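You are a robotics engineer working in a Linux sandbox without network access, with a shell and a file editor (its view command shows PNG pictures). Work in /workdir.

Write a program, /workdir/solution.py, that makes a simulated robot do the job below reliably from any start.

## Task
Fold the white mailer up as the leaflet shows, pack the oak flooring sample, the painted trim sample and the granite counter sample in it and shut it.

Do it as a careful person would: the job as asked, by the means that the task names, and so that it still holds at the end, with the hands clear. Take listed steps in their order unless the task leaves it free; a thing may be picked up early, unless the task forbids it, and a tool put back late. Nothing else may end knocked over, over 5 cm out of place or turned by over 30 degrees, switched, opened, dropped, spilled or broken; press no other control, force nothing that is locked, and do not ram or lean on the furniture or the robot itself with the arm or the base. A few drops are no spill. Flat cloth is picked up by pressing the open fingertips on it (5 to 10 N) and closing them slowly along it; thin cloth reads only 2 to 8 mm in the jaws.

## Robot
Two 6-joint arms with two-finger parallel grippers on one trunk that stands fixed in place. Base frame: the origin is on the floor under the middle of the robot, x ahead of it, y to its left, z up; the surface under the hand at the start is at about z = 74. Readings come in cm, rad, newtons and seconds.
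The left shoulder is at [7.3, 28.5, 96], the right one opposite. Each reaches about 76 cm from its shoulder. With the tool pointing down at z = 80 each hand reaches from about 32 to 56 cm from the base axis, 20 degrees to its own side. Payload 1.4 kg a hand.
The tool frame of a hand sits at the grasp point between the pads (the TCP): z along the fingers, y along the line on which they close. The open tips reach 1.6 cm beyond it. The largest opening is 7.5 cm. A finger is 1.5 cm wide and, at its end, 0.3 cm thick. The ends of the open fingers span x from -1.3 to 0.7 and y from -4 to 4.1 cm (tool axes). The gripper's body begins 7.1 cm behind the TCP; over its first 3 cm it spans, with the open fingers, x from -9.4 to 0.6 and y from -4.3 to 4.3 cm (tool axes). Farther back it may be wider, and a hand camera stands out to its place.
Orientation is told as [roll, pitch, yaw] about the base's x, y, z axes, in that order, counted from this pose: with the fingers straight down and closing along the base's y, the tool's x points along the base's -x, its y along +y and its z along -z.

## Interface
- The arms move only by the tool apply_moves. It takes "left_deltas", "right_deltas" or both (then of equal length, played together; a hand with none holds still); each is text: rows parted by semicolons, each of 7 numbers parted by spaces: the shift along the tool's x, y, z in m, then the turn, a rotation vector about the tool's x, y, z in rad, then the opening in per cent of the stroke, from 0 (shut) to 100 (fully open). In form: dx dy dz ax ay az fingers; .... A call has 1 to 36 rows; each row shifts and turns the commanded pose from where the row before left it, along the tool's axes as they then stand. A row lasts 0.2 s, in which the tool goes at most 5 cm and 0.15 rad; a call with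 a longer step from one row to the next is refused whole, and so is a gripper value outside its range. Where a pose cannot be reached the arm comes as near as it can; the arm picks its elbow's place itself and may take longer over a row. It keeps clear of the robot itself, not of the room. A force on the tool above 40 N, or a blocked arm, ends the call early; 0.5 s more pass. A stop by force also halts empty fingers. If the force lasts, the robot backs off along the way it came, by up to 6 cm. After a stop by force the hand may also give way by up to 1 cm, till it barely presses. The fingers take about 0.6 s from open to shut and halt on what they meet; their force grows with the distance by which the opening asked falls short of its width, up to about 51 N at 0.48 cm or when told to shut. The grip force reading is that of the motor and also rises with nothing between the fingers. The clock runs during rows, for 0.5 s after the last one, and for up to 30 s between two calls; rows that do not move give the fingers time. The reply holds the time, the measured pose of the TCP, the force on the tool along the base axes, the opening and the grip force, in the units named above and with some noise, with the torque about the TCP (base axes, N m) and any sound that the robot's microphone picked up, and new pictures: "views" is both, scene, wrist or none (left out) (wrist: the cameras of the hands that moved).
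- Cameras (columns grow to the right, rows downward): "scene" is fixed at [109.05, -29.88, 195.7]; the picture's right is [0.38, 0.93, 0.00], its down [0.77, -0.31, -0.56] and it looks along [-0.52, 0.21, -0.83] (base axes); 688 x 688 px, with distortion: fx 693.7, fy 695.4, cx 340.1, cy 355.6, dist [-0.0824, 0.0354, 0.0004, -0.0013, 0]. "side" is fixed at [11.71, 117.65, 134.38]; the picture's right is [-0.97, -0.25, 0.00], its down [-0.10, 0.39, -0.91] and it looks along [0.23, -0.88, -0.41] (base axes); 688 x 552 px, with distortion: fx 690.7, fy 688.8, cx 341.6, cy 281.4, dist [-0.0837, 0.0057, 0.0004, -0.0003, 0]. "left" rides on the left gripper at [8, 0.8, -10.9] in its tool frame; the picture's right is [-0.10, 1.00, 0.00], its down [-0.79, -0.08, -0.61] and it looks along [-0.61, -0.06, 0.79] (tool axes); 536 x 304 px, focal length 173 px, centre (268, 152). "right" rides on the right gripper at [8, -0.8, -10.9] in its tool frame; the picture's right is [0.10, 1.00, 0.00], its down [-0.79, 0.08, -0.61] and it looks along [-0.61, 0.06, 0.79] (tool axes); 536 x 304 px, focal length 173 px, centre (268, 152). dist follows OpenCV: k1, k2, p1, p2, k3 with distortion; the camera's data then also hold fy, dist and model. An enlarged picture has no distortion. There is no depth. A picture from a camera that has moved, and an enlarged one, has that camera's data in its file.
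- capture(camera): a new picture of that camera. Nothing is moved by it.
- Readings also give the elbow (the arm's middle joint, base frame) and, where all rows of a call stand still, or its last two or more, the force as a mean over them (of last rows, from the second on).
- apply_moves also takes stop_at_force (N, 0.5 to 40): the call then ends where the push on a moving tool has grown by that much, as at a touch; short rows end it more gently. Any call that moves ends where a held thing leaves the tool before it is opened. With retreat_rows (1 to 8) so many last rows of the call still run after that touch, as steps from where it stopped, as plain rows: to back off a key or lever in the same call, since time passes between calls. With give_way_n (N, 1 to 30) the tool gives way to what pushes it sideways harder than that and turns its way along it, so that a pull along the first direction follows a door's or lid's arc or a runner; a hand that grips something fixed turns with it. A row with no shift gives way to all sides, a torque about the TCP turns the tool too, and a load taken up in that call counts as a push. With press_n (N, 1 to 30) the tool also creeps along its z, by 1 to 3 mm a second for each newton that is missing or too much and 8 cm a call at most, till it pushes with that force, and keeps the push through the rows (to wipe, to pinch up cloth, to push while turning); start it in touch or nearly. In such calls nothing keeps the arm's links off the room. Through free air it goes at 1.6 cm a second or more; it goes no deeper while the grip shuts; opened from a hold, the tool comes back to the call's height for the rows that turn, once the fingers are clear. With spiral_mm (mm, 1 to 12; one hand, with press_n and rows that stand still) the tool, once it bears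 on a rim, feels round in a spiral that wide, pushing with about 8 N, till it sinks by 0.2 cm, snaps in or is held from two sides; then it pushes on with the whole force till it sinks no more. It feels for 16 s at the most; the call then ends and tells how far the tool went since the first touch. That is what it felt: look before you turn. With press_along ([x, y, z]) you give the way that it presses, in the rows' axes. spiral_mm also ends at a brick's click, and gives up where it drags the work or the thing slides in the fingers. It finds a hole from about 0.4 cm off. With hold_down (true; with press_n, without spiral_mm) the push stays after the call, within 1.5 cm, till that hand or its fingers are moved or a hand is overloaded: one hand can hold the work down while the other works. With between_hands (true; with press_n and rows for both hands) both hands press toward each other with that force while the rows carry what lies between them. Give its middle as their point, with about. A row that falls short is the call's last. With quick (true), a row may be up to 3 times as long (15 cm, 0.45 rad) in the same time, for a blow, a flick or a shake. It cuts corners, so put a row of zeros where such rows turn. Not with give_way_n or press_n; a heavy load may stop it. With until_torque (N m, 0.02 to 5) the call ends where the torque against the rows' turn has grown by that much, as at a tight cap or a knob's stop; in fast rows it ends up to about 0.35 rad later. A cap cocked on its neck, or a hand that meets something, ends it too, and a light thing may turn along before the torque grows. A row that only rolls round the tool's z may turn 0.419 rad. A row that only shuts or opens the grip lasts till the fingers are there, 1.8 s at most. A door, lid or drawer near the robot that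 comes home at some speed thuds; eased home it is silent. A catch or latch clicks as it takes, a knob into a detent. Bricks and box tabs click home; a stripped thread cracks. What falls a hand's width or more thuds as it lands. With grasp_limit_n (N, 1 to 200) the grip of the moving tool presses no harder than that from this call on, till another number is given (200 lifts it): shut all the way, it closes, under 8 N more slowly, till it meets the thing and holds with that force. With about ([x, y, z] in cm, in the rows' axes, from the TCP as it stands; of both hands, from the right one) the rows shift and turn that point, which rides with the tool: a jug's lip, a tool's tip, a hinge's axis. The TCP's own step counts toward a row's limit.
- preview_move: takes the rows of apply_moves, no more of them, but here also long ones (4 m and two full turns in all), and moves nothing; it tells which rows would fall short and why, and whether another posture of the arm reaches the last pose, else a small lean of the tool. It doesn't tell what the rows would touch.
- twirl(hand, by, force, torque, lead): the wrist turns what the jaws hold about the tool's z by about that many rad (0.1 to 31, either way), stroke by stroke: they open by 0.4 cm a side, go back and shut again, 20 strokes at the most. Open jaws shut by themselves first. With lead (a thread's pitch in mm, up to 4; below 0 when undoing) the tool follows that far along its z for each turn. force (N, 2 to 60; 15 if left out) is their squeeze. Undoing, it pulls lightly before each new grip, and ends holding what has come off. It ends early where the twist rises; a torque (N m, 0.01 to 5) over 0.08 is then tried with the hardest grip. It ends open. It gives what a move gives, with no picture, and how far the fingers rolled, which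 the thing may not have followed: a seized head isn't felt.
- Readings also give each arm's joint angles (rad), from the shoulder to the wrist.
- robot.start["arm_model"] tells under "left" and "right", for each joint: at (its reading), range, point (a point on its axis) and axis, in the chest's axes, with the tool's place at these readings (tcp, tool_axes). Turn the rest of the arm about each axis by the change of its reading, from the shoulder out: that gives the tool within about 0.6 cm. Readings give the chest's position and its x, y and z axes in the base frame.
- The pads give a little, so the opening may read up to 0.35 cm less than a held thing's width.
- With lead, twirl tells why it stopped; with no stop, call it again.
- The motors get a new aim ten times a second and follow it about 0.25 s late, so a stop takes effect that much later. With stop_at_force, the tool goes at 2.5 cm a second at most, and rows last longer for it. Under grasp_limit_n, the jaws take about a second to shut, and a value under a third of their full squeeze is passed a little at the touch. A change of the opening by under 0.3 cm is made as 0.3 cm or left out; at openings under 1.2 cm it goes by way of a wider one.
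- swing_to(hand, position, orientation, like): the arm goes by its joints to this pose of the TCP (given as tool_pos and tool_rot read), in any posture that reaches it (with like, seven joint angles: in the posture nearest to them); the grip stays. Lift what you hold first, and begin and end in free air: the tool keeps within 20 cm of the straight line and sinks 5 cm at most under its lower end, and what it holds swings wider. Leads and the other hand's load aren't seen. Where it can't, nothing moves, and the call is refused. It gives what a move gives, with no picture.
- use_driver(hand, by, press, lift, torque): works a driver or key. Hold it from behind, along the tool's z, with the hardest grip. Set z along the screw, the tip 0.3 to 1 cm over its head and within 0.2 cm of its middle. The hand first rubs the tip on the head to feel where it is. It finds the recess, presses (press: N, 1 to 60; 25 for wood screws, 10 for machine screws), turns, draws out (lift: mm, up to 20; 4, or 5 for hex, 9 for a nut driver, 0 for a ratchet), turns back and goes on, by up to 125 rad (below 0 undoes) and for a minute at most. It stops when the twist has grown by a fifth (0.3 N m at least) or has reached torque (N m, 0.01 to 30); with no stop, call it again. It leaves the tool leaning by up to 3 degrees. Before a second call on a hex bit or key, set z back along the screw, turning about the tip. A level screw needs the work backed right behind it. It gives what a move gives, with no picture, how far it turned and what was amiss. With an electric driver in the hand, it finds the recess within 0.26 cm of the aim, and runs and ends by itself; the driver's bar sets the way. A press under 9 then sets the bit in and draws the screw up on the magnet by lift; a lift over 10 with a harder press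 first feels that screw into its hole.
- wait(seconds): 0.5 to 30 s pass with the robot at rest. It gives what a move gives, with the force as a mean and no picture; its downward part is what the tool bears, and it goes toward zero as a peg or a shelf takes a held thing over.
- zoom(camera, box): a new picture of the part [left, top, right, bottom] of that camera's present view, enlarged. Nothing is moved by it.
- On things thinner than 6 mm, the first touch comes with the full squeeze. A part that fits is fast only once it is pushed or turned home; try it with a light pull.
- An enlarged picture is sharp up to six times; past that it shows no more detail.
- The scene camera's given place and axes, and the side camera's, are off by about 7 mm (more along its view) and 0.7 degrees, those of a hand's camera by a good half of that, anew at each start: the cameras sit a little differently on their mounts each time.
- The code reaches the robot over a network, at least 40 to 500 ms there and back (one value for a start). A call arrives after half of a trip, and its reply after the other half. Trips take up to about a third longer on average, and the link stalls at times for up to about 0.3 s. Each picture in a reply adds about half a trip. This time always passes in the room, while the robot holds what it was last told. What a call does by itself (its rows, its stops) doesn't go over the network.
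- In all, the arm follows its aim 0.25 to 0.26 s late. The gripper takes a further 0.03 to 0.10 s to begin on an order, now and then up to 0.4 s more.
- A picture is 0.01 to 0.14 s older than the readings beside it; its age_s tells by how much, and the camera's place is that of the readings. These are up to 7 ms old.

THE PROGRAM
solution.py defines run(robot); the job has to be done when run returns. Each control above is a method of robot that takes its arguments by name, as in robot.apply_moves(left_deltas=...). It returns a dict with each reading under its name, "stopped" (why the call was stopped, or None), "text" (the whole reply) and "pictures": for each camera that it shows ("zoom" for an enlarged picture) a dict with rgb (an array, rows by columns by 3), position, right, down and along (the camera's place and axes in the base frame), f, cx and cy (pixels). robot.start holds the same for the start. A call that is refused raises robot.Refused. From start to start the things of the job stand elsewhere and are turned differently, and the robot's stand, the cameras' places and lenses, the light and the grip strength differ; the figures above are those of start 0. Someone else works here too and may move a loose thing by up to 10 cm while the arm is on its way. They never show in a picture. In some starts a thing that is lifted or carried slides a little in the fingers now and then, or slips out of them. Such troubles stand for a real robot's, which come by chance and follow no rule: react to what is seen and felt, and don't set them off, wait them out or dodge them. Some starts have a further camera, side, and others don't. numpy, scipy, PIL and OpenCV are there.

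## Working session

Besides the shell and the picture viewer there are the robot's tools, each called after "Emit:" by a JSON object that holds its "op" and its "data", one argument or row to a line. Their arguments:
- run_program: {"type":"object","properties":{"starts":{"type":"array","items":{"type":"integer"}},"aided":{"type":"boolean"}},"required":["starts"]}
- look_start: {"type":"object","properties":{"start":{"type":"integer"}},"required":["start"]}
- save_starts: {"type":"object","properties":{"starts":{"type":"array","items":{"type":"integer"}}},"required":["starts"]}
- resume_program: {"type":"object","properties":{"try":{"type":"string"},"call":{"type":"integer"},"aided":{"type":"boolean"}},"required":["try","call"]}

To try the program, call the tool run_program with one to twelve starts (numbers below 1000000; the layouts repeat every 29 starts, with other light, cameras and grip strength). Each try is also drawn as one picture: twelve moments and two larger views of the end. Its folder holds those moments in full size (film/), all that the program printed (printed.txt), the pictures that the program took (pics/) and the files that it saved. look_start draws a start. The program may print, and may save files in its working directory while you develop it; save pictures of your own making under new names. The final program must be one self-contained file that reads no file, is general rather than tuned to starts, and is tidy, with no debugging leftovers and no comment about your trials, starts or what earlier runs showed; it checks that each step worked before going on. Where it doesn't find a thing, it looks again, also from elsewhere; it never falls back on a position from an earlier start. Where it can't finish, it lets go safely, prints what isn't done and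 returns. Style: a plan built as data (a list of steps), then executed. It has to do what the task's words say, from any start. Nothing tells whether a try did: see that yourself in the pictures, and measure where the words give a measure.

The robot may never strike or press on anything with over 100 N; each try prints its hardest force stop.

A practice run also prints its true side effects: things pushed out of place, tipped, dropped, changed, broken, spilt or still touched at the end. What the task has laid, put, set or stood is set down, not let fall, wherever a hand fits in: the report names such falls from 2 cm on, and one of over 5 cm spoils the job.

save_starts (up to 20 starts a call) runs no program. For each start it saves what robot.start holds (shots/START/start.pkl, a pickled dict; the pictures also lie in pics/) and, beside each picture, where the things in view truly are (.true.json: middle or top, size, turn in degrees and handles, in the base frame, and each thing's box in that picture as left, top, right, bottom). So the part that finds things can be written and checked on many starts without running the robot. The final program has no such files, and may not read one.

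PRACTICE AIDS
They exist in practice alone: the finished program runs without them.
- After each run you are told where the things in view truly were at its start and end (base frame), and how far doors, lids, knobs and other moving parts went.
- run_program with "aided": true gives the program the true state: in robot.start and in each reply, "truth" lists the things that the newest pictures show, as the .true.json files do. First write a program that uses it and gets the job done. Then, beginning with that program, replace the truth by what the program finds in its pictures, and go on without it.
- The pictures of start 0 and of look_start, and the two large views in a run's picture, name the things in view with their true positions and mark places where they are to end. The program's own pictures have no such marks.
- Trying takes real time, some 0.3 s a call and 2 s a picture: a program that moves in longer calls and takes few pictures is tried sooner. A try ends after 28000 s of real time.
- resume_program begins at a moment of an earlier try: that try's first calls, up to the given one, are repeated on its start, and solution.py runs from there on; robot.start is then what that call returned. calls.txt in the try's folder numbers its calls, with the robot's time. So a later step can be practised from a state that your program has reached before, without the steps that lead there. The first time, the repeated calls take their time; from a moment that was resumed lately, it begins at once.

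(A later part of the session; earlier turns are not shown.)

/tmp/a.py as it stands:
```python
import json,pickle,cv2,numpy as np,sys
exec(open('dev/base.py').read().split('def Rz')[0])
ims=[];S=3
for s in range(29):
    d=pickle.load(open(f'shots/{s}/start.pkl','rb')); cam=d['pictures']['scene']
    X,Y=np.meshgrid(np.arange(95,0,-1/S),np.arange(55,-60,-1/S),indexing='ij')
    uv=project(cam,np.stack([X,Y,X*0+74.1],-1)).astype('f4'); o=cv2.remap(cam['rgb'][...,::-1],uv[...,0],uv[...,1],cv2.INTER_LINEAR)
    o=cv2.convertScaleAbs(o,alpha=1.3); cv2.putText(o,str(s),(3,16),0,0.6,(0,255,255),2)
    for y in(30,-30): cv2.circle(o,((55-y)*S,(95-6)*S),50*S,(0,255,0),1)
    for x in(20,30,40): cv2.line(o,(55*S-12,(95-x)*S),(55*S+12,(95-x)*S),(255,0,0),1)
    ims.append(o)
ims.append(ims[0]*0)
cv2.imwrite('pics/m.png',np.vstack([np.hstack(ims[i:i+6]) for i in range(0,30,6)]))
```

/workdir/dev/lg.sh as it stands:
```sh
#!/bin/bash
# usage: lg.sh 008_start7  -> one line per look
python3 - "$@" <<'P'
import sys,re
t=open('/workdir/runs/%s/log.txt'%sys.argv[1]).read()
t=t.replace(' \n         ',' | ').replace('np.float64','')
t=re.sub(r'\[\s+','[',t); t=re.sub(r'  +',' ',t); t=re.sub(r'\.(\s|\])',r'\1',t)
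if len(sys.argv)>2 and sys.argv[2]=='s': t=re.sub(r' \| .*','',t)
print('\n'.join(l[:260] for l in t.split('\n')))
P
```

```bash
cd /workdir/dev && cat t.py a.py pre.py static.py; for s in 24 7 4 9; do echo == $s; ./lg.sh 015_start$s | head -30; done
```

```text
"""usage in scripts: from t import *; J=job(state or box...)"""
import sys,os,time,glob; sys.path.insert(0,'/workdir/dev')
import sim
from sim import pickle
def log(*a): print(*a)
def source(vis=False): return ''.join(open(f).read() for f in sorted(glob.glob('/workdir/dev/src/[1-5]*.py')) if ('truth' in f)<=(not vis) and ('eyes' in f)<=vis)
exec(source(os.environ.get('VIS')=='1'))
np.set_printoptions(suppress=True,precision=2,linewidth=200)
def job(state=None,**kw):
    r=sim.Robot(**kw)
    if state:
        r.load(open('/workdir/dev/st/%s.pk'%state,'rb').read()); r.start=r.reply('both')
    rig=Rig(r); J=Job(rig,Eyes(rig))
    if state:
        for s,a in pickle.load(open('/workdir/dev/st/%s.arm'%state,'rb')).items(): a['key']=Key(*a['key']); rig.arms[s].__dict__.update(a)
    return J,r
def keep(J,name):
    os.makedirs('/workdir/dev/st',exist_ok=True); open('/workdir/dev/st/%s.pk'%name,'wb').write(J.rig.robot.save())
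    pickle.dump({s:{**a.__dict__,'key':tuple(a.key)} for s,a in J.rig.arms.items()},open('/workdir/dev/st/%s.arm'%name,'wb'))
def do(J,name,*a):
    r=J.rig.robot; r.hits={}; r.near={}; t=r.d.time
    try: getattr(J,name)(*a)
    except Trouble as e: print('TROUBLE',e,[v for k,v in J.rig.reply.items() if 'reach' in k]); r.snap('TROUBLE'); return False
    finally:
        H={}
        for (a_,b),v in r.hits.items(): k=a_[0]+a_[2:] if a_[1] in 'pn' else a_; H[k+'>'+b]=max(H.get(k+'>'+b,0),v)
        print('==',name,a,'%.0fs'%(r.d.time-t),r.near,' '.join('%s %.0f'%x for x in H.items() if x[1]>.2))
    return True
from t import *
k=sys.argv[1]; P={'A':((33,-4,-15),16),'B':((37,0,0),22),'C':((41,0,0),33)}[k]
S={'front':[('lift_front_wall',),('fold_front_wall',)],'fears':[('fold_front_ear',1),('fold_front_ear',-1)],
 'ears':[(n,s) for s in SIDES for n in('lift_back_ear','fold_back_ear','lift_inner_wall')],'held':[('raise_back_wall',)],
 'box':[('roll_side',1),('seat_side',1),('release_back_ear',),('roll_side',-1),('seat_side',-1),('release_side',1),('release_side',-1)],
 'packed':[('pack',n,i) for i,n in enumerate(sim.SAMPLES)],'wings':[('fold_tuck',),('fold_wing',1),('release_lid',),('fold_wing',-1),('release_wings',)],'shut':[('shut_lid',)]}
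N=list(S); a,b=N.index(sys.argv[2]),N.index(sys.argv[-1])
J,r=job(k+N[a-1] if a else None,box=P[0],edge=P[1],err=float(os.environ.get('ERR',0)),seed=int(os.environ.get('SEED',0)))
for n in N[a:b+1]:
    if not all(do(J,*st) for st in S[n]): break
    if not os.environ.get('ERR'): keep(J,k+n)
r.sheet(views=(eval(os.environ.get('V','-60,25')),),cols=5,size=340,span=50,at=(0,0,9),out='/workdir/pics/m%s.png'%k)
"""pre-flight: runs the built solution.py on the stand-in. usage: pre.py x y heading edge"""
import sys,os; sys.path.insert(0,'/workdir/dev'); import sim
os.makedirs('/tmp/pre',exist_ok=True); os.chdir('/tmp/pre'); os.system('rm -f /tmp/pre/*')
a=[float(x) for x in sys.argv[1:]]; r=sim.Robot(box=a[:3],edge=a[3]); g={'__name__':'sol'}; exec(open('/workdir/solution.py').read(),g); g['run'](r)
os.system('cut -c1-170 log.txt | grep -v "^     " | tail -%s'%os.environ.get('N','12'))
"""static clearance of commanded poses"""
from t import *
import mujoco
def put(J,r,keys):
    mg=9
    for s,k in keys.items():
        a=J.rig.arms[s]; q,m=a.solve(k.position,k.turn); q=q+a.torques(q,k.push)/a.STIFFNESS; mg=min(mg,m,(q-a.LOW).min(),(a.HIGH-q).min()); h=NAME[s]
        r.d.qpos[r.qi[h]]=q; r.d.qpos[r.fq[h]]=k.gap/200
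    mujoco.mj_kinematics(r.m,r.d); return mg
def gap(r,cap=7):
    best=(cap,'',''); B=r.m.geom('beam').id; X=r.d.geom_xpos; rb=r.m.geom_rbound
    P=[((np.linalg.norm(X[a]-X[b])-rb[a]-rb[b])*100,a,b) for a in r.own['left'] for b in r.own['right']]+[(X[a][0]*100-rb[a]*100-13.8,a,B) for h in sim.HANDS for a in r.own[h]]
    for lo,a,b in sorted(P):
        if lo>best[0]: break
        x=r.dist(r.m.geom(a).name,r.m.geom(b).name)-(.8 if b==B else 0)
        if x<best[0]: best=(round(x,1),r.m.geom(a).name,r.m.geom(b).name)
    return best
POSES={'A':(33,-4,-15),'B':(37,0,0),'C':(41,0,0)}
== 24
start 24 [41 3.7 -1 ]
== slide_to [array([39.5, 2 , -1 ])] call 0
0 slid t6 [39.6 2.4 0 ] tilt 0 | l tip [-1.6 12 4.6] gap 0.00 F [-1 1 -2] r tip [-1.8 -13.1 4.5] gap 0.00 F [-0 -0 -1]
== lift_front_wall [] call 6
 IK right [0.59 1.38 0.24 1.33 -0.65 -0.03] -0.00
 pre [-1.32 0.29 -0.35] [1 4 1]
 call 10 left hand out of reach, approached as far as the arm can: row 9 (row 9: the arm would meet the other arm; short by 0.6 cm and 0.0 rad)
TROUBLE the left hand fell short
 left [-6.99 5.57 3.25] [1.2 0 -0.2] [-0.9 0.44 2.17 0.27 -0.25 0.67]
 right [4.22 -5.92 0.49] [-0.6 -0.9 22.9] [0.59 1.39 0.57 0.99 -0.66 -0.03]
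1 TROUBLE t20 [39.7 2.5 -1 ] tilt 0 | l tip [-7.2 5.3 3.3] gap 4.80 F [1 0 -0] r tip [4 5.9 0.5] gap 0.00 F [-1 -1 23]

== 7
start 7 [36.2 -7.3 -5 ]
== slide_to [array([37.5, -4 , -5 ])] call 0
0 slid t6 [37.1 -4.1 -7 ] tilt 0 | l tip [-1.5 13 4.6] gap 0.00 F [-0 0 -2] r tip [-0.8 -12.5 4.5] gap 0.00 F [2 -0 -2]
== lift_front_wall [] call 6
 pre [0.15 0.35 0.2 ] [1 1 0]
 call 10 left hand out of reach, approached as far as the arm can: row 17 (row 17: the arm would meet the other arm; short by 0.3 cm and 0.017 rad)
TROUBLE the left hand fell short
 left [-4.4 6.87 7.12] [1.6 -2.3 -2.4] [-0.92 0.5 1.85 0.6 -0.16 0.78]
 right [4.56 -5.75 0.15] [0.7 -1.8 22.6] [0.47 1.03 1.32 0.58 -0.66 -0.01]
1 TROUBLE t18 [37.4 -4.2 -8 ] tilt 0 | l tip [-4.8 6.8 7.1] gap 6.10 F [2 -2 -2] r tip [4.2 5.9 0.1] gap 0.00 F [1 -2 23]

== 4
start 4 [31.4 -7.4 -7 ]
probe lift 5 -20 (31.0, 6, "row 25: the arm would meet the robot's body")
probe lift 5 0 (31.5, 7, "row 24: the arm would meet the robot's body")
probe lift 12 -20 (33.5, 11, "row 20: the arm would meet the robot's body")
probe lift 12 0 (34.0, 12, "row 19: the arm would meet the robot's body")
probe scoop -20 (29.5, 3, "row 28: the arm would meet the robot's body")
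probe scoop 0 (32.5, 9, "row 22: the arm would meet the robot's body")
probe fear -20 (32.0, 8, "row 23: the arm would meet the robot's body")
probe fear 0 every row is in reach
probe hold -20 (33.0, 10, "row 21: the arm would meet the robot's body")
probe hold 0 (30.0, 4, "row 27: the arm would meet the robot's body")
probe sweep -20 (34.5, 13, "row 18: the arm would meet the robot's body")
probe sweep 0 (31.0, 6, "row 25: the arm would meet the robot's body")
== slide_to [array([34.5, -6 , -20 ])] call 1
0 slid t11 [34.4 -6.3 -18 ] tilt 0 | l tip [-1.3 13.7 4.6] gap 0.00 F [1 1 -1] r tip [-2 -12.2 4.3] gap 0.00 F [2 1 -3]
== lift_front_wall [] call 7
 pre [5.51 -1.11 1.22] [-2 -9 1]
 call 11 left hand out of reach, approached as far as the arm can: row 10 (row 10: the arm would meet the other arm; short by 0.5 cm and 0.0 rad)
TROUBLE the left hand fell short
 left [1.21 5.28 3.85] [-1.8 1.4 0.5] [-0.93 0.68 1.72 0.46 -0.15 0.96]
 right [4.22 -5.82 0.09] [1.8 1.2 18.2] [0.43 0.86 1.69 0.3 -0.61 0.16]
1 TROUBLE t21 [34.4 -6.3 -18 ] tilt 0 | l tip [1.2 5.3 3.8] gap 7.50 F [-2 1 0] r tip [4.2 5.8 0.1] gap 0.00 F [2 1 18]

== 9
start 9 [42.3 -3.1 8 ]
== slide_to [array([40., -2., 3])] call 0
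0 slid t6 [39.9 -2.2 3 ] tilt 0 | l tip [-1.4 13 4.6] gap 0.00 F [-2 1 -1] r tip [-1.4 -12.7 4.5] gap 0.00 F [2 1 -2]
== lift_front_wall [] call 6
 call 7 left hand out of reach, approached as far as the arm can: row 12 (row 12: the arm would meet the other arm; short by 0.8 cm and 0.087 rad)|right hand out of reach, approached as far as the arm can: row 12 (row 12: the arm would me
TROUBLE the left hand fell short
 left [-10.05 7.73 8.95] [0.4 -0.2 -0.3] [-0.94 0.42 1.87 0.74 -0.14 0.4 ]
 right [4.44 -6.01 5.74] [7.1 2.6 -1.1] [0.52 1.22 0.69 1.12 -0.66 -0.18]
1 TROUBLE t10 [39.9 -2.2 3 ] tilt 0 | l tip [-10 7.7 8.9] gap 4.40 F [0 -0 -0] r tip [4.4 6 5.7] gap 0.00 F [7 3 -1]
```

```bash
cd /workdir && ls runs/015_start7 runs/015_start7/film | head -60; for s in 17 25; do echo == $s; dev/lg.sh 015_start$s | head -30; done; python3 dev/mont.py 015_start7 's*.png' 2 600; cp pics/m.png pics/m1.png; cat dev/mont.py dev/calls.py
```

```text
runs/015_start7:
calls.txt
film
film.png
log.txt
pics
printed.txt
rec.pkl
s00.png
s01.png
solution.py
states.pkl

runs/015_start7/film:
00_0s.png
01_0s.png
02_6s.png
03_6s.png
04_6s.png
05_6s.png
06_12s.png
07_12s.png
08_18s.png
09_18s.png
10_18s.png
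11_18s.png
== 17
start 17 [42.9 -3.2 2 ]
== slide_to [array([40., -1., 0])] call 0
0 slid t9 [40.2 -1.6 0 ] tilt 0 | l tip [-1.9 13.3 4.3] gap 0.00 F [1 -0 -1] r tip [-1.9 -12.2 4.4] gap 0.00 F [3 0 -3]
== lift_front_wall [] call 6
 call 9 left hand out of reach, approached as far as the arm can: row 8 (row 8: the arm would meet the other arm; short by 1.6 cm and 0.052 rad)
TROUBLE the left hand fell short
 left [-9.75 7.05 0.62] [-5.7 -0.7 -1.7] [-0.95 0.61 1.99 0.42 -0.17 0.62]
 right [4.11 -5.83 0.12] [2.6 0.6 21.5] [0.51 1.32 0.74 0.97 -0.69 -0.12]
1 TROUBLE t18 [40.3 -1.6 -1 ] tilt 0 | l tip [-10 6.9 0.6] gap 4.85 F [-6 -1 -2] r tip [3.9 5.9 0.1] gap 0.00 F [3 1 22]

== 25
start 25 [39.4 3.9 -9 ]
== slide_to [array([39.4, 2 , -5 ])] call 0
0 slid t8 [39.3 1.9 -4 ] tilt 0 | l tip [-1.6 12.4 4.4] gap 0.00 F [-1 0 -2] r tip [-1.7 -12.9 4.3] gap 0.00 F [1 1 -1]
== lift_front_wall [] call 6
 pre [-0.89 0.13 -0.27] [0 3 1]
1 front lifted t22 [39.3 1.9 -4 ] tilt 0 | l tip [-5.7 6.8 9.9] gap 4.84 F [0 -0 -2] r tip [4.1 5.9 -0 ] gap 0.00 F [1 0 22]
== lift_front_wall [] call 13
 pre [-0.87 0.29 -0.4 ] [0 3 0]
2 front lifted t32 [39.3 1.9 -4 ] tilt 0 | l tip [-5.6 6.5 9.7] gap 4.84 F [2 -2 -1] r tip [4.1 5.9 -0 ] gap 0.00 F [0 -1 20]
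== lift_front_wall [] call 19
 call 20 left hand out of reach, approached as far as the arm can: row 2 (row 2: the arm would meet the other arm; short by 1.7 cm and 0.0 rad)
TROUBLE the left hand fell short
 left [-7.13 6.33 9.62] [-1 1.2 0 ] [-0.84 0.33 1.98 0.67 -0.13 0.82]
 right [4.08 -5.87 -0.01] [1.3 -0.5 21.7] [0.56 1.3 0.79 0.83 -0.68 0.03]
3 TROUBLE t34 [39.3 1.9 -4 ] tilt 0 | l tip [-7.1 6.3 9.6] gap 4.84 F [-1 1 0] r tip [4.1 5.9 -0 ] gap 0.00 F [1 -0 22]

/workdir/runs/015_start7 2
import sys,glob,cv2,numpy as np
d=sorted(glob.glob('/workdir/runs/*'))[-1] if len(sys.argv)<2 or sys.argv[1]=='-' else '/workdir/runs/'+sys.argv[1]
pat=sys.argv[2] if len(sys.argv)>2 else 's[0-9]*.png'
nc=int(sys.argv[3]) if len(sys.argv)>3 else 4
W=int(sys.argv[4]) if len(sys.argv)>4 else 400
fs=sorted(sum((glob.glob(d+'/'+p) for p in pat.split(',')),[]))
ims=[]
for f in fs:
    im=cv2.imread(f); H=int(W*0.8); k=min(W/im.shape[1],H/im.shape[0]); im=cv2.resize(im,None,fx=k,fy=k,interpolation=cv2.INTER_AREA)
    im=(255*(im/255.)**0.8).astype('u1'); o=np.zeros((H,W,3),'u1'); o[:im.shape[0],:im.shape[1]]=im[:H,:W]
    cv2.putText(o,f.split('/')[-1][:-4],(3,16),0,0.55,(0,255,255),2); ims.append(o)
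while len(ims)%nc: ims.append(ims[0]*0)
cv2.imwrite('/workdir/pics/m.png',np.vstack([np.hstack(ims[i:i+nc]) for i in range(0,len(ims),nc)])); print(d,len(fs))
import sys,pickle,numpy as np
from scipy.spatial.transform import Rotation as Rot
np.set_printoptions(suppress=True,precision=2,linewidth=200)
R=pickle.load(open('/workdir/runs/%s/rec.pkl'%sys.argv[1],'rb')); h=sys.argv[2]; fin=int(sys.argv[3]); sd=1 if h=='left' else -1
box=None
for i,(n,kw,r,p) in enumerate(R):
    for t in r.get('truth') or []:
        if t['name']=='white mailer': box=t
    if str(i) in sys.argv[4:] and h+'_tool_pos' in r:
        B=Rot.from_euler('z',box['yaw']+90,degrees=True).as_matrix(); T=Rot.from_euler('xyz',r[h+'_tool_rot']).as_matrix()@np.diag([-1,1,-1.])
        tip=B.T@(np.array(r[h+'_tool_pos'])+T@[0,sd*fin*r[h+'_gripper_width']/2,1.6]-[*box['centre'][:2],74])
        print(sys.argv[1],i,'tip',tip,'F',B.T@r[h+'_force'],'rot',np.degrees(Rot.from_matrix(B.T@T@np.diag([-1,1,-1.])).as_euler('xyz')).round(0),'gap',r[h+'_gripper_width'])
```

View /workdir/start0/pics/000_scene.png

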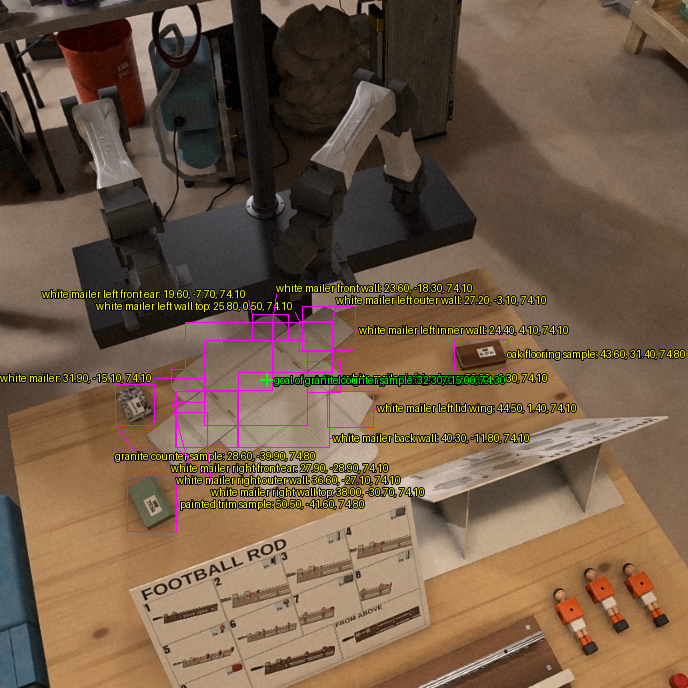

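View /workdir/start0/pics/000_side.png

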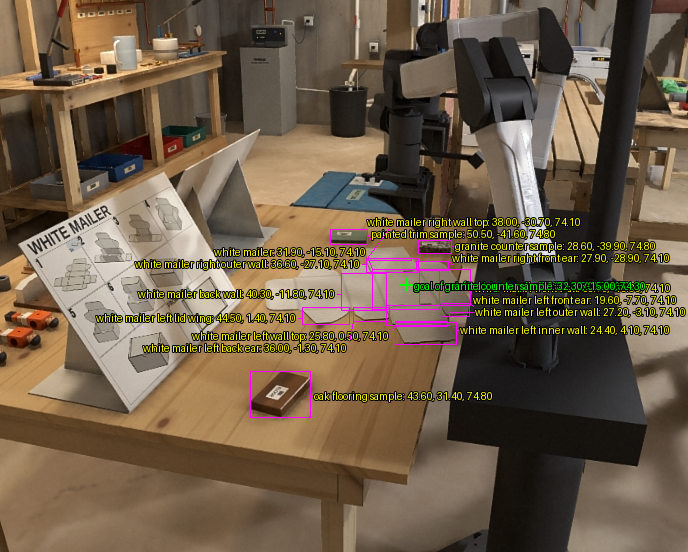

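View /workdir/runs/015_start7/film.png

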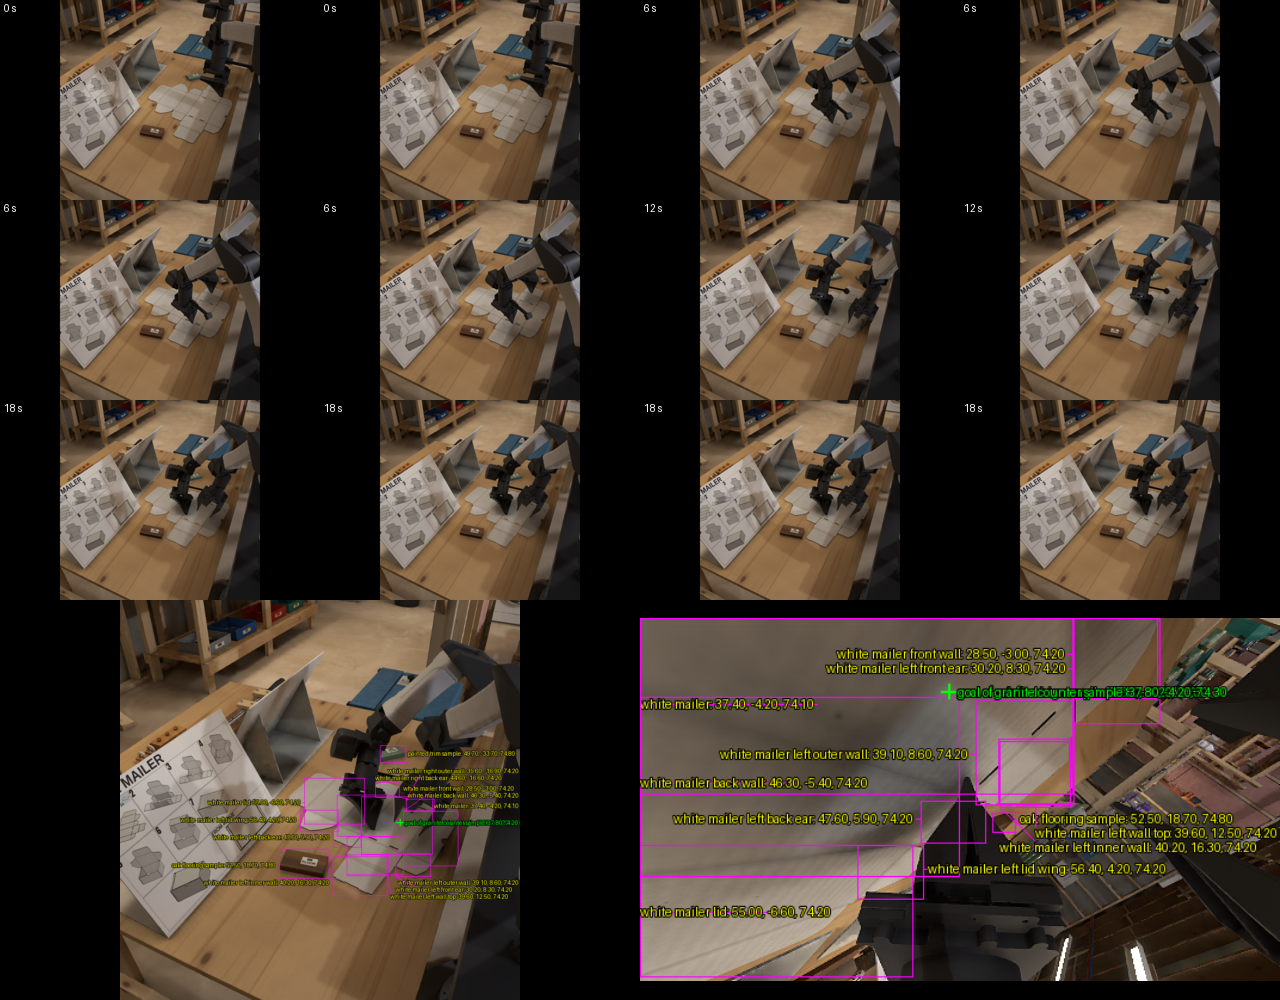

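```bash
cd /workdir && cat runs/015_start7/calls.txt | cut -c1-200; python3 dev/calls.py 015_start7 left -1 7 8 9 10; python3 dev/calls.py 015_start25 left -1 7 8 9 10;  for s in 9 7 17 24; do echo == $s; dev/lg.sh 013_start$s | grep -i -A2 "front" | head -20; done
```

```text
1 3.0 s apply_moves
2 6.2 s apply_moves
3 6.2 s capture
4 6.3 s capture
5 6.4 s capture
6 6.5 s zoom
7 10.3 s apply_moves
8 12.1 s apply_moves
9 14.2 s apply_moves
10 18.2 s apply_moves
11 18.2 s zoom
015_start7 7 tip [-13.96   7.15   2.37] F [0.69 0.09 2.8 ] rot [ 10.   0. -90.] gap 6.1
015_start7 8 tip [-13.98   7.12   2.39] F [-0.61  0.83  0.5 ] rot [ 10.   0. -90.] gap 6.1
015_start7 9 tip [-12.31   7.35   0.2 ] F [-11.03   2.88   0.5 ] rot [  9.   1. -90.] gap 6.17
015_start7 10 tip [-7.79  6.76  6.38] F [ 1.9  -2.05 -2.4 ] rot [ 14.  -2. -89.] gap 6.1
015_start25 7 tip [-13.99   7.15   2.48] F [-0.2  -1.42  1.  ] rot [ 13.   0. -91.] gap 4.84
015_start25 8 tip [-14.03   7.12   2.47] F [0.24 0.82 1.3 ] rot [ 13.   0. -91.] gap 4.84
015_start25 9 tip [-13.35   7.13  -0.27] F [-7.5  -1.73 -3.9 ] rot [  9.   0. -89.] gap 4.9
015_start25 10 tip [-8.02  6.79  9.43] F [ 0.53 -0.36 -1.5 ] rot [ 12.  -1. -90.] gap 4.84
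== 9
== fold_front_wall [] call 7
2 front lifted t19 [41.2 -0.9 -1 ] tilt 0 | l tip [-4.2 4.9 9.9] gap 7.48 F [3 -4 -1] r tip [3.2 -2.6 0.2] gap 0.00 F [-0 -0 22]
3 front folded t31 [41.2 -0.9 -1 ] tilt 0 | l tip [-5.6 6.5 10.6] gap 0.00 F [2 -0 -0] r tip [3.2 -2.6 0.2] gap 0.00 F [1 -2 23]
== fold_front_ear [1] call 17
4 wall held t39 [41.2 -0.9 -1 ] tilt 0 | l tip [-8 12.3 3.8] gap 0.00 F [-0 0 0] r tip [-8.3 -7.7 2.3] gap 0.00 F [4 0 -1]
5 front ear t45 [41.2 -0.9 -1 ] tilt 0 | l tip [-2.2 11.8 10.3] gap 0.00 F [3 -1 -2] r tip [-8.3 -7.7 2.3] gap 0.00 F [1 0 -0]
6 released t47 [41.2 -0.9 -1 ] tilt 0 | l tip [-2.2 11.8 10.2] gap 0.00 F [0 -1 -0] r tip [-5.1 -5.6 10.5] gap 3.00 F [-0 1 -2]
== fold_front_ear [-1] call 26
7 wall held t54 [41.2 -0.9 -1 ] tilt 0 | l tip [-8.4 7.6 2.2] gap 0.00 F [4 -2 -1] r tip [-8.1 -12.4 3.5] gap 0.00 F [0 0 0]
8 front ear t60 [41.2 -0.9 -1 ] tilt 0 | l tip [-8.4 7.6 2.1] gap 0.00 F [1 -1 -0] r tip [-2.2 -11.8 10.1] gap 0.00 F [1 0 -1]
9 released t62 [41.2 -0.9 -1 ] tilt 0 | l tip [-5 5.4 10.5] gap 3.00 F [1 -2 -1] r tip [-2.2 -11.8 10 ] gap 0.00 F [0 1 -1]
== fold_back_ear [1] call 35
== 7
== fold_front_wall [] call 7
2 front lifted t20 [37.4 -3.6 -8 ] tilt 0 | l tip [-4 4.6 10.2] gap 7.50 F [-1 1 -0] r tip [3.2 -3 -0 ] gap 0.00 F [-2 -1 22]
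3 front folded t31 [37.4 -3.6 -8 ] tilt 0 | l tip [-5.5 6.4 10.5] gap 0.00 F [3 -2 -3] r tip [3.1 -3 -0.1] gap 0.00 F [-0 -2 22]
== fold_front_ear [1] call 17
4 wall held t39 [37.4 -3.6 -8 ] tilt 0 | l tip [-8.1 12.3 3.6] gap 0.00 F [0 0 1] r tip [-7.9 -8.1 2.7] gap 0.00 F [3 0 1]
5 front ear t45 [37.4 -3.6 -8 ] tilt 0 | l tip [-2.3 11.9 10.2] gap 0.00 F [1 -0 -2] r tip [-7.9 -8.1 2.8] gap 0.00 F [1 0 -0]
6 released t47 [37.4 -3.6 -8 ] tilt 0 | l tip [-2.2 11.9 10.2] gap 0.00 F [0 -1 -0] r tip [-5 -5.4 10.7] gap 2.99 F [4 3 -0]
== fold_front_ear [-1] call 26
7 wall held t54 [37.4 -3.6 -8 ] tilt 0 | l tip [-8.4 7.6 2.2] gap 0.00 F [3 0 -0] r tip [-8.1 -12.4 3.6] gap 0.00 F [0 -0 0]
8 front ear t60 [37.4 -3.6 -8 ] tilt 0 | l tip [-8.4 7.6 2.1] gap 0.00 F [0 -1 -0] r tip [-2.1 -11.8 10.1] gap 0.00 F [-3 1 -2]
9 released t62 [37.4 -3.6 -8 ] tilt 0 | l tip [-5.1 5.4 10.5] gap 2.99 F [-3 2 -2] r tip [-2.1 -11.8 10.2] gap 0.00 F [-1 0 -1]
== fold_back_ear [1] call 35
== 17
== 24
== fold_front_wall [] call 7
2 front lifted t22 [41.4 1.8 -4 ] tilt 0 | l tip [-4.8 5.2 10.2] gap 7.50 F [4 -3 -1] r tip [3.2 -2.8 -0.1] gap 0.00 F [-1 -1 23]
3 front folded t35 [41.4 1.9 -4 ] tilt 0 | l tip [-5.6 6.4 10.4] gap 0.00 F [2 -0 -2] r tip [3.2 -2.9 -0.1] gap 0.00 F [-1 -0 24]
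== fold_front_ear [1] call 17
4 wall held t45 [41.4 1.9 -4 ] tilt 0 | l tip [-8 12.3 3.8] gap 0.00 F [1 0 1] r tip [-8.1 -7.9 2.2] gap 0.00 F [4 3 -2]
5 front ear t52 [41.4 1.9 -4 ] tilt 0 | l tip [-2.3 12 10.3] gap 0.00 F [-4 0 -2] r tip [-8.1 -7.9 2.1] gap 0.00 F [1 -0 -0]
6 released t54 [41.4 1.9 -4 ] tilt 0 | l tip [-2.2 12 10.3] gap 0.00 F [-1 -0 -1] r tip [-4.9 -5.2 10.6] gap 3.00 F [4 2 -1]
== fold_front_ear [-1] call 26
7 wall held t63 [41.4 1.9 -4 ] tilt 0 | l tip [-8.2 7.1 2.6] gap 0.00 F [3 -2 -2] r tip [-8.1 -12.4 3.6] gap 0.00 F [-1 0 1]
8 front ear t69 [41.4 1.9 -4 ] tilt 0 | l tip [-8.3 7.1 2.6] gap 0.00 F [1 0 -0] r tip [-2.1 -11.5 10.1] gap 0.00 F [3 -0 -0]
9 released t72 [41.4 1.9 -4 ] tilt 0 | l tip [-5.1 5.3 10.6] gap 3.00 F [0 -0 -2] r tip [-2.1 -11.5 10 ] gap 0.00 F [0 1 0]
== fold_back_ear [1] call 35
```

```bash
cd /workdir && cat dev/exp/e14.py; cat dev/l14.py; python3 dev/l14.py 2>&1 | head -70
```

```text
VAR = {'A': dict(bank=3, N=8), 'B': dict(bank=-4, N=8), 'C': dict(bank=10, N=8), 'D': dict(bank=3, N=12), 'E': dict(bank=3, N=8, old=True), 'F': dict(bank=-4, N=5)}
def trial(J, side, name, edge, inward, width, heading, finger, hold, v, shot):
    P = VAR[v]; edge = vec(*edge, 0); N = P['N']; rig = J.rig; R = rig.robot; arm = rig.arms[side]
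    bank = P['bank'] * finger
    turn = tool(heading, 0, bank)
    def key(at, **more): return J.key(side, at, turn, 7.5, finger, **more)
    def state(tag):
        J.eyes.note(rig.reply); axes = J.frame(side)[0]; T = axes.T @ arm.pose()[1] @ np.diag([1, side, 1])
        log('     ', tag, 'ang %.1f' % J.eyes.angle[name], 'tip', np.round(J.tip(side, finger) - edge, 2), 'rot', np.degrees(rotvec(T @ turn.T)).round(0), 'F', (axes.T @ arm.force).round(0), 'place', J.eyes.place)
    if np.linalg.norm(rig.arms[-side].key.position - hold[2].position) > 1.5:
        J.reach({side: key(edge - 1.5 * inward + 2.5 * Z), -side: hold[0]})
        rig.move({side: [key(edge - 1.5 * inward - 0.2 * Z, pace=1.3), key(edge - 1.5 * inward, push=-4 * Z)], -side: hold[1:]})
    else:
        J.reach({side: key(edge - 1.5 * inward + 2.5 * Z)}, 6)
        J.move(side, key(edge - 1.5 * inward - 0.2 * Z, pace=1.3), key(edge - 1.5 * inward, push=-4 * Z))
    z0 = J.tip(side, finger)[2]
    J.move(side, key(edge, push=-4 * Z, pace=0.8), key(edge, push=N / 2 * inward - 4 * Z), key(edge, push=N * inward - 4 * Z))
    state('pre z0 %.2f' % z0)
    if shot:
        o = R.zoom(camera=NAME[side], box=[268 + side * finger * 45 - 45, 108, 268 + side * finger * 45 + 45, 160]); cv2.imwrite('z%s_%s.png' % (name.replace(' ', ''), v), o['pictures']['zoom']['rgb'][..., ::-1])
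    hinge = J.tip(side, finger) + width * inward
    def at(angle, T):
        ray, onward = sin(angle) * Z - cos(angle) * inward, cos(angle) * Z + sin(angle) * inward
        return key(hinge + width * ray, push=-N * ray + T * onward, pace=0.5)
    if P.get('old'): J.move(side, at(4, .8), at(10, 2), at(18, 2), at(28, 2))
    else:
        J.move(side, at(0, -2), at(0.5, -1), at(1, -.5), at(2, 0), at(4, .5), at(7, 1), at(10, 1.2))
        state('10')
        J.move(side, at(18, 1.2), at(28, 1.2))
    state('28')
    top = hinge + width * (sin(28) * Z - cos(28) * inward)
    J.move(side, key(top), key(top - 1 * inward + 3 * Z, pace=1.5))
    J.eyes.look(name[:12] + ' ' + v)
    ok = J.eyes.angle[name] > 6
    log('RESULT', name, v, ok, J.eyes.angle[name]); return ok
def run(robot):
    rig = Rig(Tap(robot)); J = Job(rig, Eyes(rig)); s = which(J.eyes.place); log('start', s, J.eyes.place)
    k = [24, 7, 17, 9, 10, 25].index(s); order = 'ABCDEF'; n = k
    flaps = [(sd, sided(sd, nm), e, -Y, w, 0, 1, (0, 3) if sd > 0 else (0, 3)) for sd in SIDES for nm, e, w in (('inner wall', (0, 23.8), 6.9), ('back ear', (8.4, 13.85), 4.85), ('front ear', (-8.4, 13.85), 4.85))]
    for i, (sd, name, e, inward, w, heading, finger, h) in enumerate(flaps):
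        try:
            for attempt in range(3):
                v = order[n % 6]; n += 1
                hold = J.floor_hold(-sd, (np.clip(e[0], -3, 3), 5))
                if trial(J, sd, name, e, inward, w, heading, finger, hold, v, i in (1, 3)): break
        except Trouble as e: log('TROUBLE', e)
        except Exception: log(traceback.format_exc())
        rig.robot.dump()
import re,sys,glob
for f in sorted(glob.glob('/workdir/runs/%s_*/log.txt'%sys.argv[1])):
    print(f.split('/')[-2]); row=[]
    for l in open(f):
        m=re.search(r'^ +(pre z0 \S+|\d+) ang (\S+) tip \[(.*?)\] rot \[(.*?)\] F \[(.*?)\] place \[(.*?)\]',l)
        f3=lambda s,n:' '.join('%.*f'%(n,float(x)) for x in s.split())
        if m: row.append((m[1][4:]+' F(%s) rot(%s) '%(f3(m[5],0),f3(m[4],0)) if m[1][0]=='p' else '')+'a=%.0f tip(%s)'%(float(m[2]),f3(m[3],1)))
        elif l.startswith('RESULT'): w=l.split(); print('  ',w[1][0]+w[2][0],w[4],' | '.join(row)); row=[]
        elif l.startswith('TROUBLE') or 'reach' in l: print('  ',l[:170].strip()); row=[]
Traceback (most recent call last):
  File "/workdir/dev/l14.py", line 2, in <module>
    for f in sorted(glob.glob('/workdir/runs/%s_*/log.txt'%sys.argv[1])):
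                                                           ~~~~~~~~^^^
IndexError: list index out of range
```

```bash
cd /workdir && python3 dev/l14.py 014 | cut -c1-170
```

```text
014_start17
   li C z0 0.02 F(-0 8 2) rot(0 1 0) a=-0 tip(-0.0 -0.2 0.1) | a=7 tip(0.0 -0.4 1.9) | a=14 tip(0.0 -1.0 3.5)
   li D z0 -0.06 F(1 9 2) rot(0 1 0) a=0 tip(-0.0 -0.3 0.0) | a=8 tip(-0.0 -0.6 2.1) | a=15 tip(-0.0 -1.2 3.6)
   li E z0 -0.03 F(-0 8 3) rot(0 1 0) a=0 tip(-0.2 -0.2 0.0) | a=22 tip(-0.1 -1.5 4.4)
   lb F z0 0.72 F(-0 5 8) rot(-1 0 0) a=0 tip(-2.0 0.1 0.6) | a=0 tip(-3.2 -2.3 1.7) | a=0 tip(-3.4 -2.6 2.6)
   lb A z0 -0.04 F(0 8 8) rot(1 2 0) a=0 tip(-1.4 0.2 -0.0) | a=9 tip(-1.2 -0.3 0.9) | a=4 tip(-1.1 -0.4 0.4)
   lb B z0 0.84 F(4 6 7) rot(-1 1 -0) a=1 tip(-2.0 0.3 0.7) | a=0 tip(-3.1 -3.7 0.5) | a=0 tip(-3.5 -3.7 1.8)
   lf C z0 0.07 F(-5 9 4) rot(1 1 0) a=-0 tip(-0.2 -0.1 0.1) | a=17 tip(-0.2 -0.4 1.6) | a=33 tip(-0.3 -0.9 2.8)
   ri D z0 -0.09 F(2 11 2) rot(0 0 0) a=0 tip(0.0 -0.6 -0.1) | a=7 tip(-0.0 -0.8 1.6) | a=14 tip(-0.0 -1.3 3.2)
   ri E z0 -0.12 F(-3 7 4) rot(-0 0 0) a=0 tip(-0.2 -0.5 -0.1) | a=15 tip(-0.1 -1.4 3.6)
   ri F z0 0.48 F(-1 7 4) rot(0 1 0) a=0 tip(-0.1 0.3 0.6) | a=0 tip(0.5 -2.0 2.3) | a=0 tip(0.3 -2.9 3.8)
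   rb A z0 -0.01 F(-9 8 2) rot(-1 1 -0) a=0 tip(-0.0 -1.0 0.1) | a=10 tip(-0.1 -1.2 1.1) | a=23 tip(0.3 -1.6 2.3)
   rf B z0 0.64 F(-4 5 5) rot(-4 0 -0) a=0 tip(0.1 -2.1 0.3) | a=-0 tip(1.3 -6.0 1.5) | a=-0 tip(0.7 -6.2 2.4)
   rf C z0 -0.05 F(-1 8 3) rot(-1 0 -0) a=-0 tip(0.1 -0.8 0.1) | a=15 tip(0.1 -1.0 1.4) | a=30 tip(0.1 -1.5 2.6)
014_start24
   li A z0 -0.13 F(-6 9 6) rot(-0 1 -0) a=0 tip(-0.3 -0.3 -0.1) | a=1 tip(-0.3 -4.1 1.3) | a=1 tip(0.0 -4.6 3.0)
   li B z0 0.75 F(3 3 6) rot(-4 -0 -1) a=0 tip(0.2 -2.8 0.3) | a=0 tip(1.1 -6.8 1.9) | a=0 tip(0.7 -7.2 3.4)
   li C z0 -0.05 F(-2 8 3) rot(1 1 -0) a=0 tip(-0.2 -0.3 -0.1) | a=6 tip(-0.2 -0.5 1.6) | a=16 tip(-0.2 -1.2 3.6)
   lb D z0 -0.02 F(8 9 3) rot(-0 0 -0) a=1 tip(-0.2 -0.5 0.1) | a=1 tip(-1.4 -6.0 1.3) | a=1 tip(-1.2 -6.4 1.3)
   lb E z0 0.01 F(11 6 3) rot(0 1 0) a=1 tip(-0.1 -0.2 0.1) | a=14 tip(-0.4 -4.8 3.1)
   lf F z0 0.84 F(-4 5 4) rot(-0 1 -1) a=0 tip(0.0 -0.6 0.9) | a=0 tip(1.2 -3.3 2.3) | a=0 tip(1.0 -3.6 3.4)
   lf A z0 -0.02 F(-1 9 2) rot(0 1 -0) a=1 tip(-0.0 -0.4 0.2) | a=0 tip(1.2 -4.7 1.9) | a=0 tip(0.9 -4.8 2.9)
   call 54 left hand out of reach, approached as far as the arm can: row 14 (row 14: the arm would meet the other arm; short by 0.4 cm and 0.0 rad)|the left forearm leant
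   TROUBLE the left hand fell short
   call 55 left hand out of reach, approached as far as the arm can: row 1 (row 1: the arm would meet the other arm; short by 1.0 cm and 0.017 rad)|the right forearm lean
   TROUBLE the left hand fell short
   call 56 left hand out of reach, approached as far as the arm can: row 1 (row 1: the arm would meet the other arm; short by 4.0 cm and 0.017 rad)|the left forearm leant
   TROUBLE the left hand fell short
   call 57 right hand out of reach, approached as far as the arm can: row 10 (row 10: the arm would meet the robot's body; short by 1.6 cm and 0.0 rad)
   TROUBLE the right hand fell short
014_start25
   li F z0 0.73 F(-1 8 12) rot(1 1 -1) a=0 tip(-0.0 0.5 0.9) | a=0 tip(0.3 -1.9 2.4) | a=0 tip(0.3 -2.7 4.0)
   li A z0 -0.07 F(3 9 5) rot(0 0 -0) a=-0 tip(-0.1 -0.2 -0.1) | a=4 tip(-0.2 -0.3 1.4) | a=15 tip(-0.1 -1.0 3.5)
   li B z0 0.72 F(-0 5 10) rot(-3 -0 -1) a=0 tip(0.2 -2.2 0.4) | a=0 tip(0.7 -6.0 1.7) | a=0 tip(0.4 -6.5 3.2)
   lb C z0 0.02 F(-3 8 4) rot(0 -0 -0) a=-0 tip(0.0 -0.3 0.1) | a=12 tip(0.1 -0.4 1.1) | a=25 tip(0.1 -0.8 2.3)
   lf D z0 0.00 F(-4 10 2) rot(-0 -0 -1) a=0 tip(0.3 -0.3 0.1) | a=19 tip(0.4 -0.5 1.8) | a=34 tip(0.3 -1.0 2.9)
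   ri E z0 -0.06 F(4 7 0) rot(0 0 -0) a=0 tip(0.1 -0.2 -0.1) | a=17 tip(0.1 -1.1 3.9)
   ri F z0 0.71 F(4 -2 3) rot(-4 -1 -0) a=0 tip(0.7 -2.4 0.3) | a=1 tip(1.7 -5.5 2.3) | a=1 tip(1.4 -5.9 3.8)
   ri A z0 -0.07 F(0 9 2) rot(0 0 -0) a=1 tip(0.0 -0.2 -0.1) | a=9 tip(0.1 -0.4 1.9) | a=16 tip(0.0 -1.1 3.7)
   rb B z0 0.81 F(-4 3 3) rot(-5 -1 -1) a=-0 tip(0.1 -3.5 0.3) | a=0 tip(-0.0 -8.0 1.6) | a=0 tip(-0.6 -7.6 1.9)
   rb C z0 -0.04 F(6 5 2) rot(1 1 -0) a=0 tip(-0.2 -0.3 0.1) | a=18 tip(-0.2 -0.5 1.7) | a=36 tip(-0.2 -1.2 3.1)
   rf D z0 -0.01 F(-3 12 0) rot(-0 0 -1) a=1 tip(0.3 -0.3 0.3) | a=1 tip(2.3 -7.5 3.5) | a=1 tip(1.8 -7.2 4.0)
   rf E z0 -0.01 F(-2 9 1) rot(1 0 -1) a=-0 tip(0.4 -0.2 0.1) | a=46 tip(0.4 -1.7 3.7)
014_start7
   li B z0 0.73 F(3 -1 4) rot(-6 -2 -1) a=0 tip(0.6 -4.0 0.2) | a=0 tip(1.5 -8.8 2.1) | a=0 tip(1.1 -9.1 3.5)
   li C z0 -0.09 F(-4 8 3) rot(0 1 -0) a=0 tip(-0.0 -0.6 -0.0) | a=7 tip(0.0 -0.8 1.9) | a=15 tip(-0.0 -1.5 3.6)
   li D z0 -0.11 F(4 10 1) rot(-0 0 -0) a=-0 tip(0.1 -0.7 -0.0) | a=9 tip(0.1 -1.1 2.2) | a=16 tip(0.1 -1.7 3.6)
   lb E z0 -0.04 F(-6 9 3) rot(-1 -0 -0) a=-0 tip(0.1 -1.0 0.0) | a=33 tip(0.1 -1.9 2.8)
   lf F z0 0.88 F(-0 5 5) rot(-0 1 0) a=0 tip(0.1 -0.3 0.9) | a=0 tip(1.4 -3.7 2.6) | a=0 tip(1.0 -3.8 3.7)
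   lf A z0 -0.07 F(1 4 0) rot(-1 -0 -1) a=0 tip(0.0 -0.9 0.1) | a=20 tip(0.0 -1.3 1.8) | a=10 tip(0.4 -4.7 3.0)
   ri B z0 0.74 F(3 3 6) rot(-4 0 -1) a=0 tip(0.4 -2.3 0.2) | a=0 tip(1.9 -6.0 1.9) | a=0 tip(1.3 -6.5 3.4)
   ri C z0 -0.01 F(1 8 3) rot(0 0 -0) a=0 tip(-0.1 -0.1 0.0) | a=6 tip(-0.1 -0.3 1.6) | a=-0 tip(0.1 -3.7 3.5)
   ri D z0 -0.02 F(-4 8 4) rot(1 0 0) a=0 tip(-0.1 -0.1 -0.0) | a=7 tip(0.0 -0.3 1.8) | a=15 tip(0.0 -0.9 3.5)
   rb E z0 0.00 F(-2 9 2) rot(0 0 0) a=0 tip(-0.1 -0.1 0.0) | a=35 tip(-0.1 -1.0 3.0)
   rf F z0 0.65 F(3 6 10) rot(2 1 -0) a=0 tip(0.1 0.9 1.1) | a=0 tip(1.5 -1.6 2.3) | a=0 tip(1.5 -2.2 3.7)
   rf A z0 0.06 F(-2 9 2) rot(1 0 0) a=0 tip(-0.0 0.1 0.1) | a=17 tip(0.0 -0.0 1.6) | a=34 tip(-0.0 -0.6 2.9)
014_start9
   li D z0 0.02 F(4 8 1) rot(1 1 -0) a=0 tip(-0.1 -0.1 0.1) | a=9 tip(-0.1 -0.4 2.3) | a=18 tip(-0.2 -1.1 3.9)
   li E z0 0.00 F(4 7 1) rot(1 1 -0) a=3 tip(-0.1 -0.0 0.1) | a=23 tip(-0.1 -1.3 4.2)
   lb F z0 0.79 F(3 0 2) rot(-3 -0 -1) a=-0 tip(-0.3 -1.9 0.1) | a=0 tip(-0.4 -4.9 3.9) | a=0 tip(-1.8 -4.2 2.8)
   lb A z0 0.09 F(-7 11 5) rot(1 2 -0) a=-0 tip(-1.0 -0.1 0.1) | a=15 tip(-1.0 -0.3 1.5) | a=32 tip(-1.0 -0.8 2.8)
   call 33 left hand out of reach, approached as far as the arm can: row 7 (row 7: the arm would meet the other arm; short by 0.5 cm and 0.0 rad)
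   TROUBLE the left hand fell short
   call 34 left hand out of reach, approached as far as the arm can: row 1 (row 1: the arm would meet the other arm; short by 0.9 cm and 0.017 rad)
   TROUBLE the left hand fell short
   call 35 left hand out of reach, approached as far as the arm can: row 1 (row 1: the arm would meet the other arm; short by 3.7 cm and 0.017 rad)
   TROUBLE the left hand fell short
   call 36 right hand out of reach, approached as far as the arm can: row 11 (row 11: the arm would meet the robot's body; short by 1.5 cm and 0.0 rad)
   TROUBLE the right hand fell short
```

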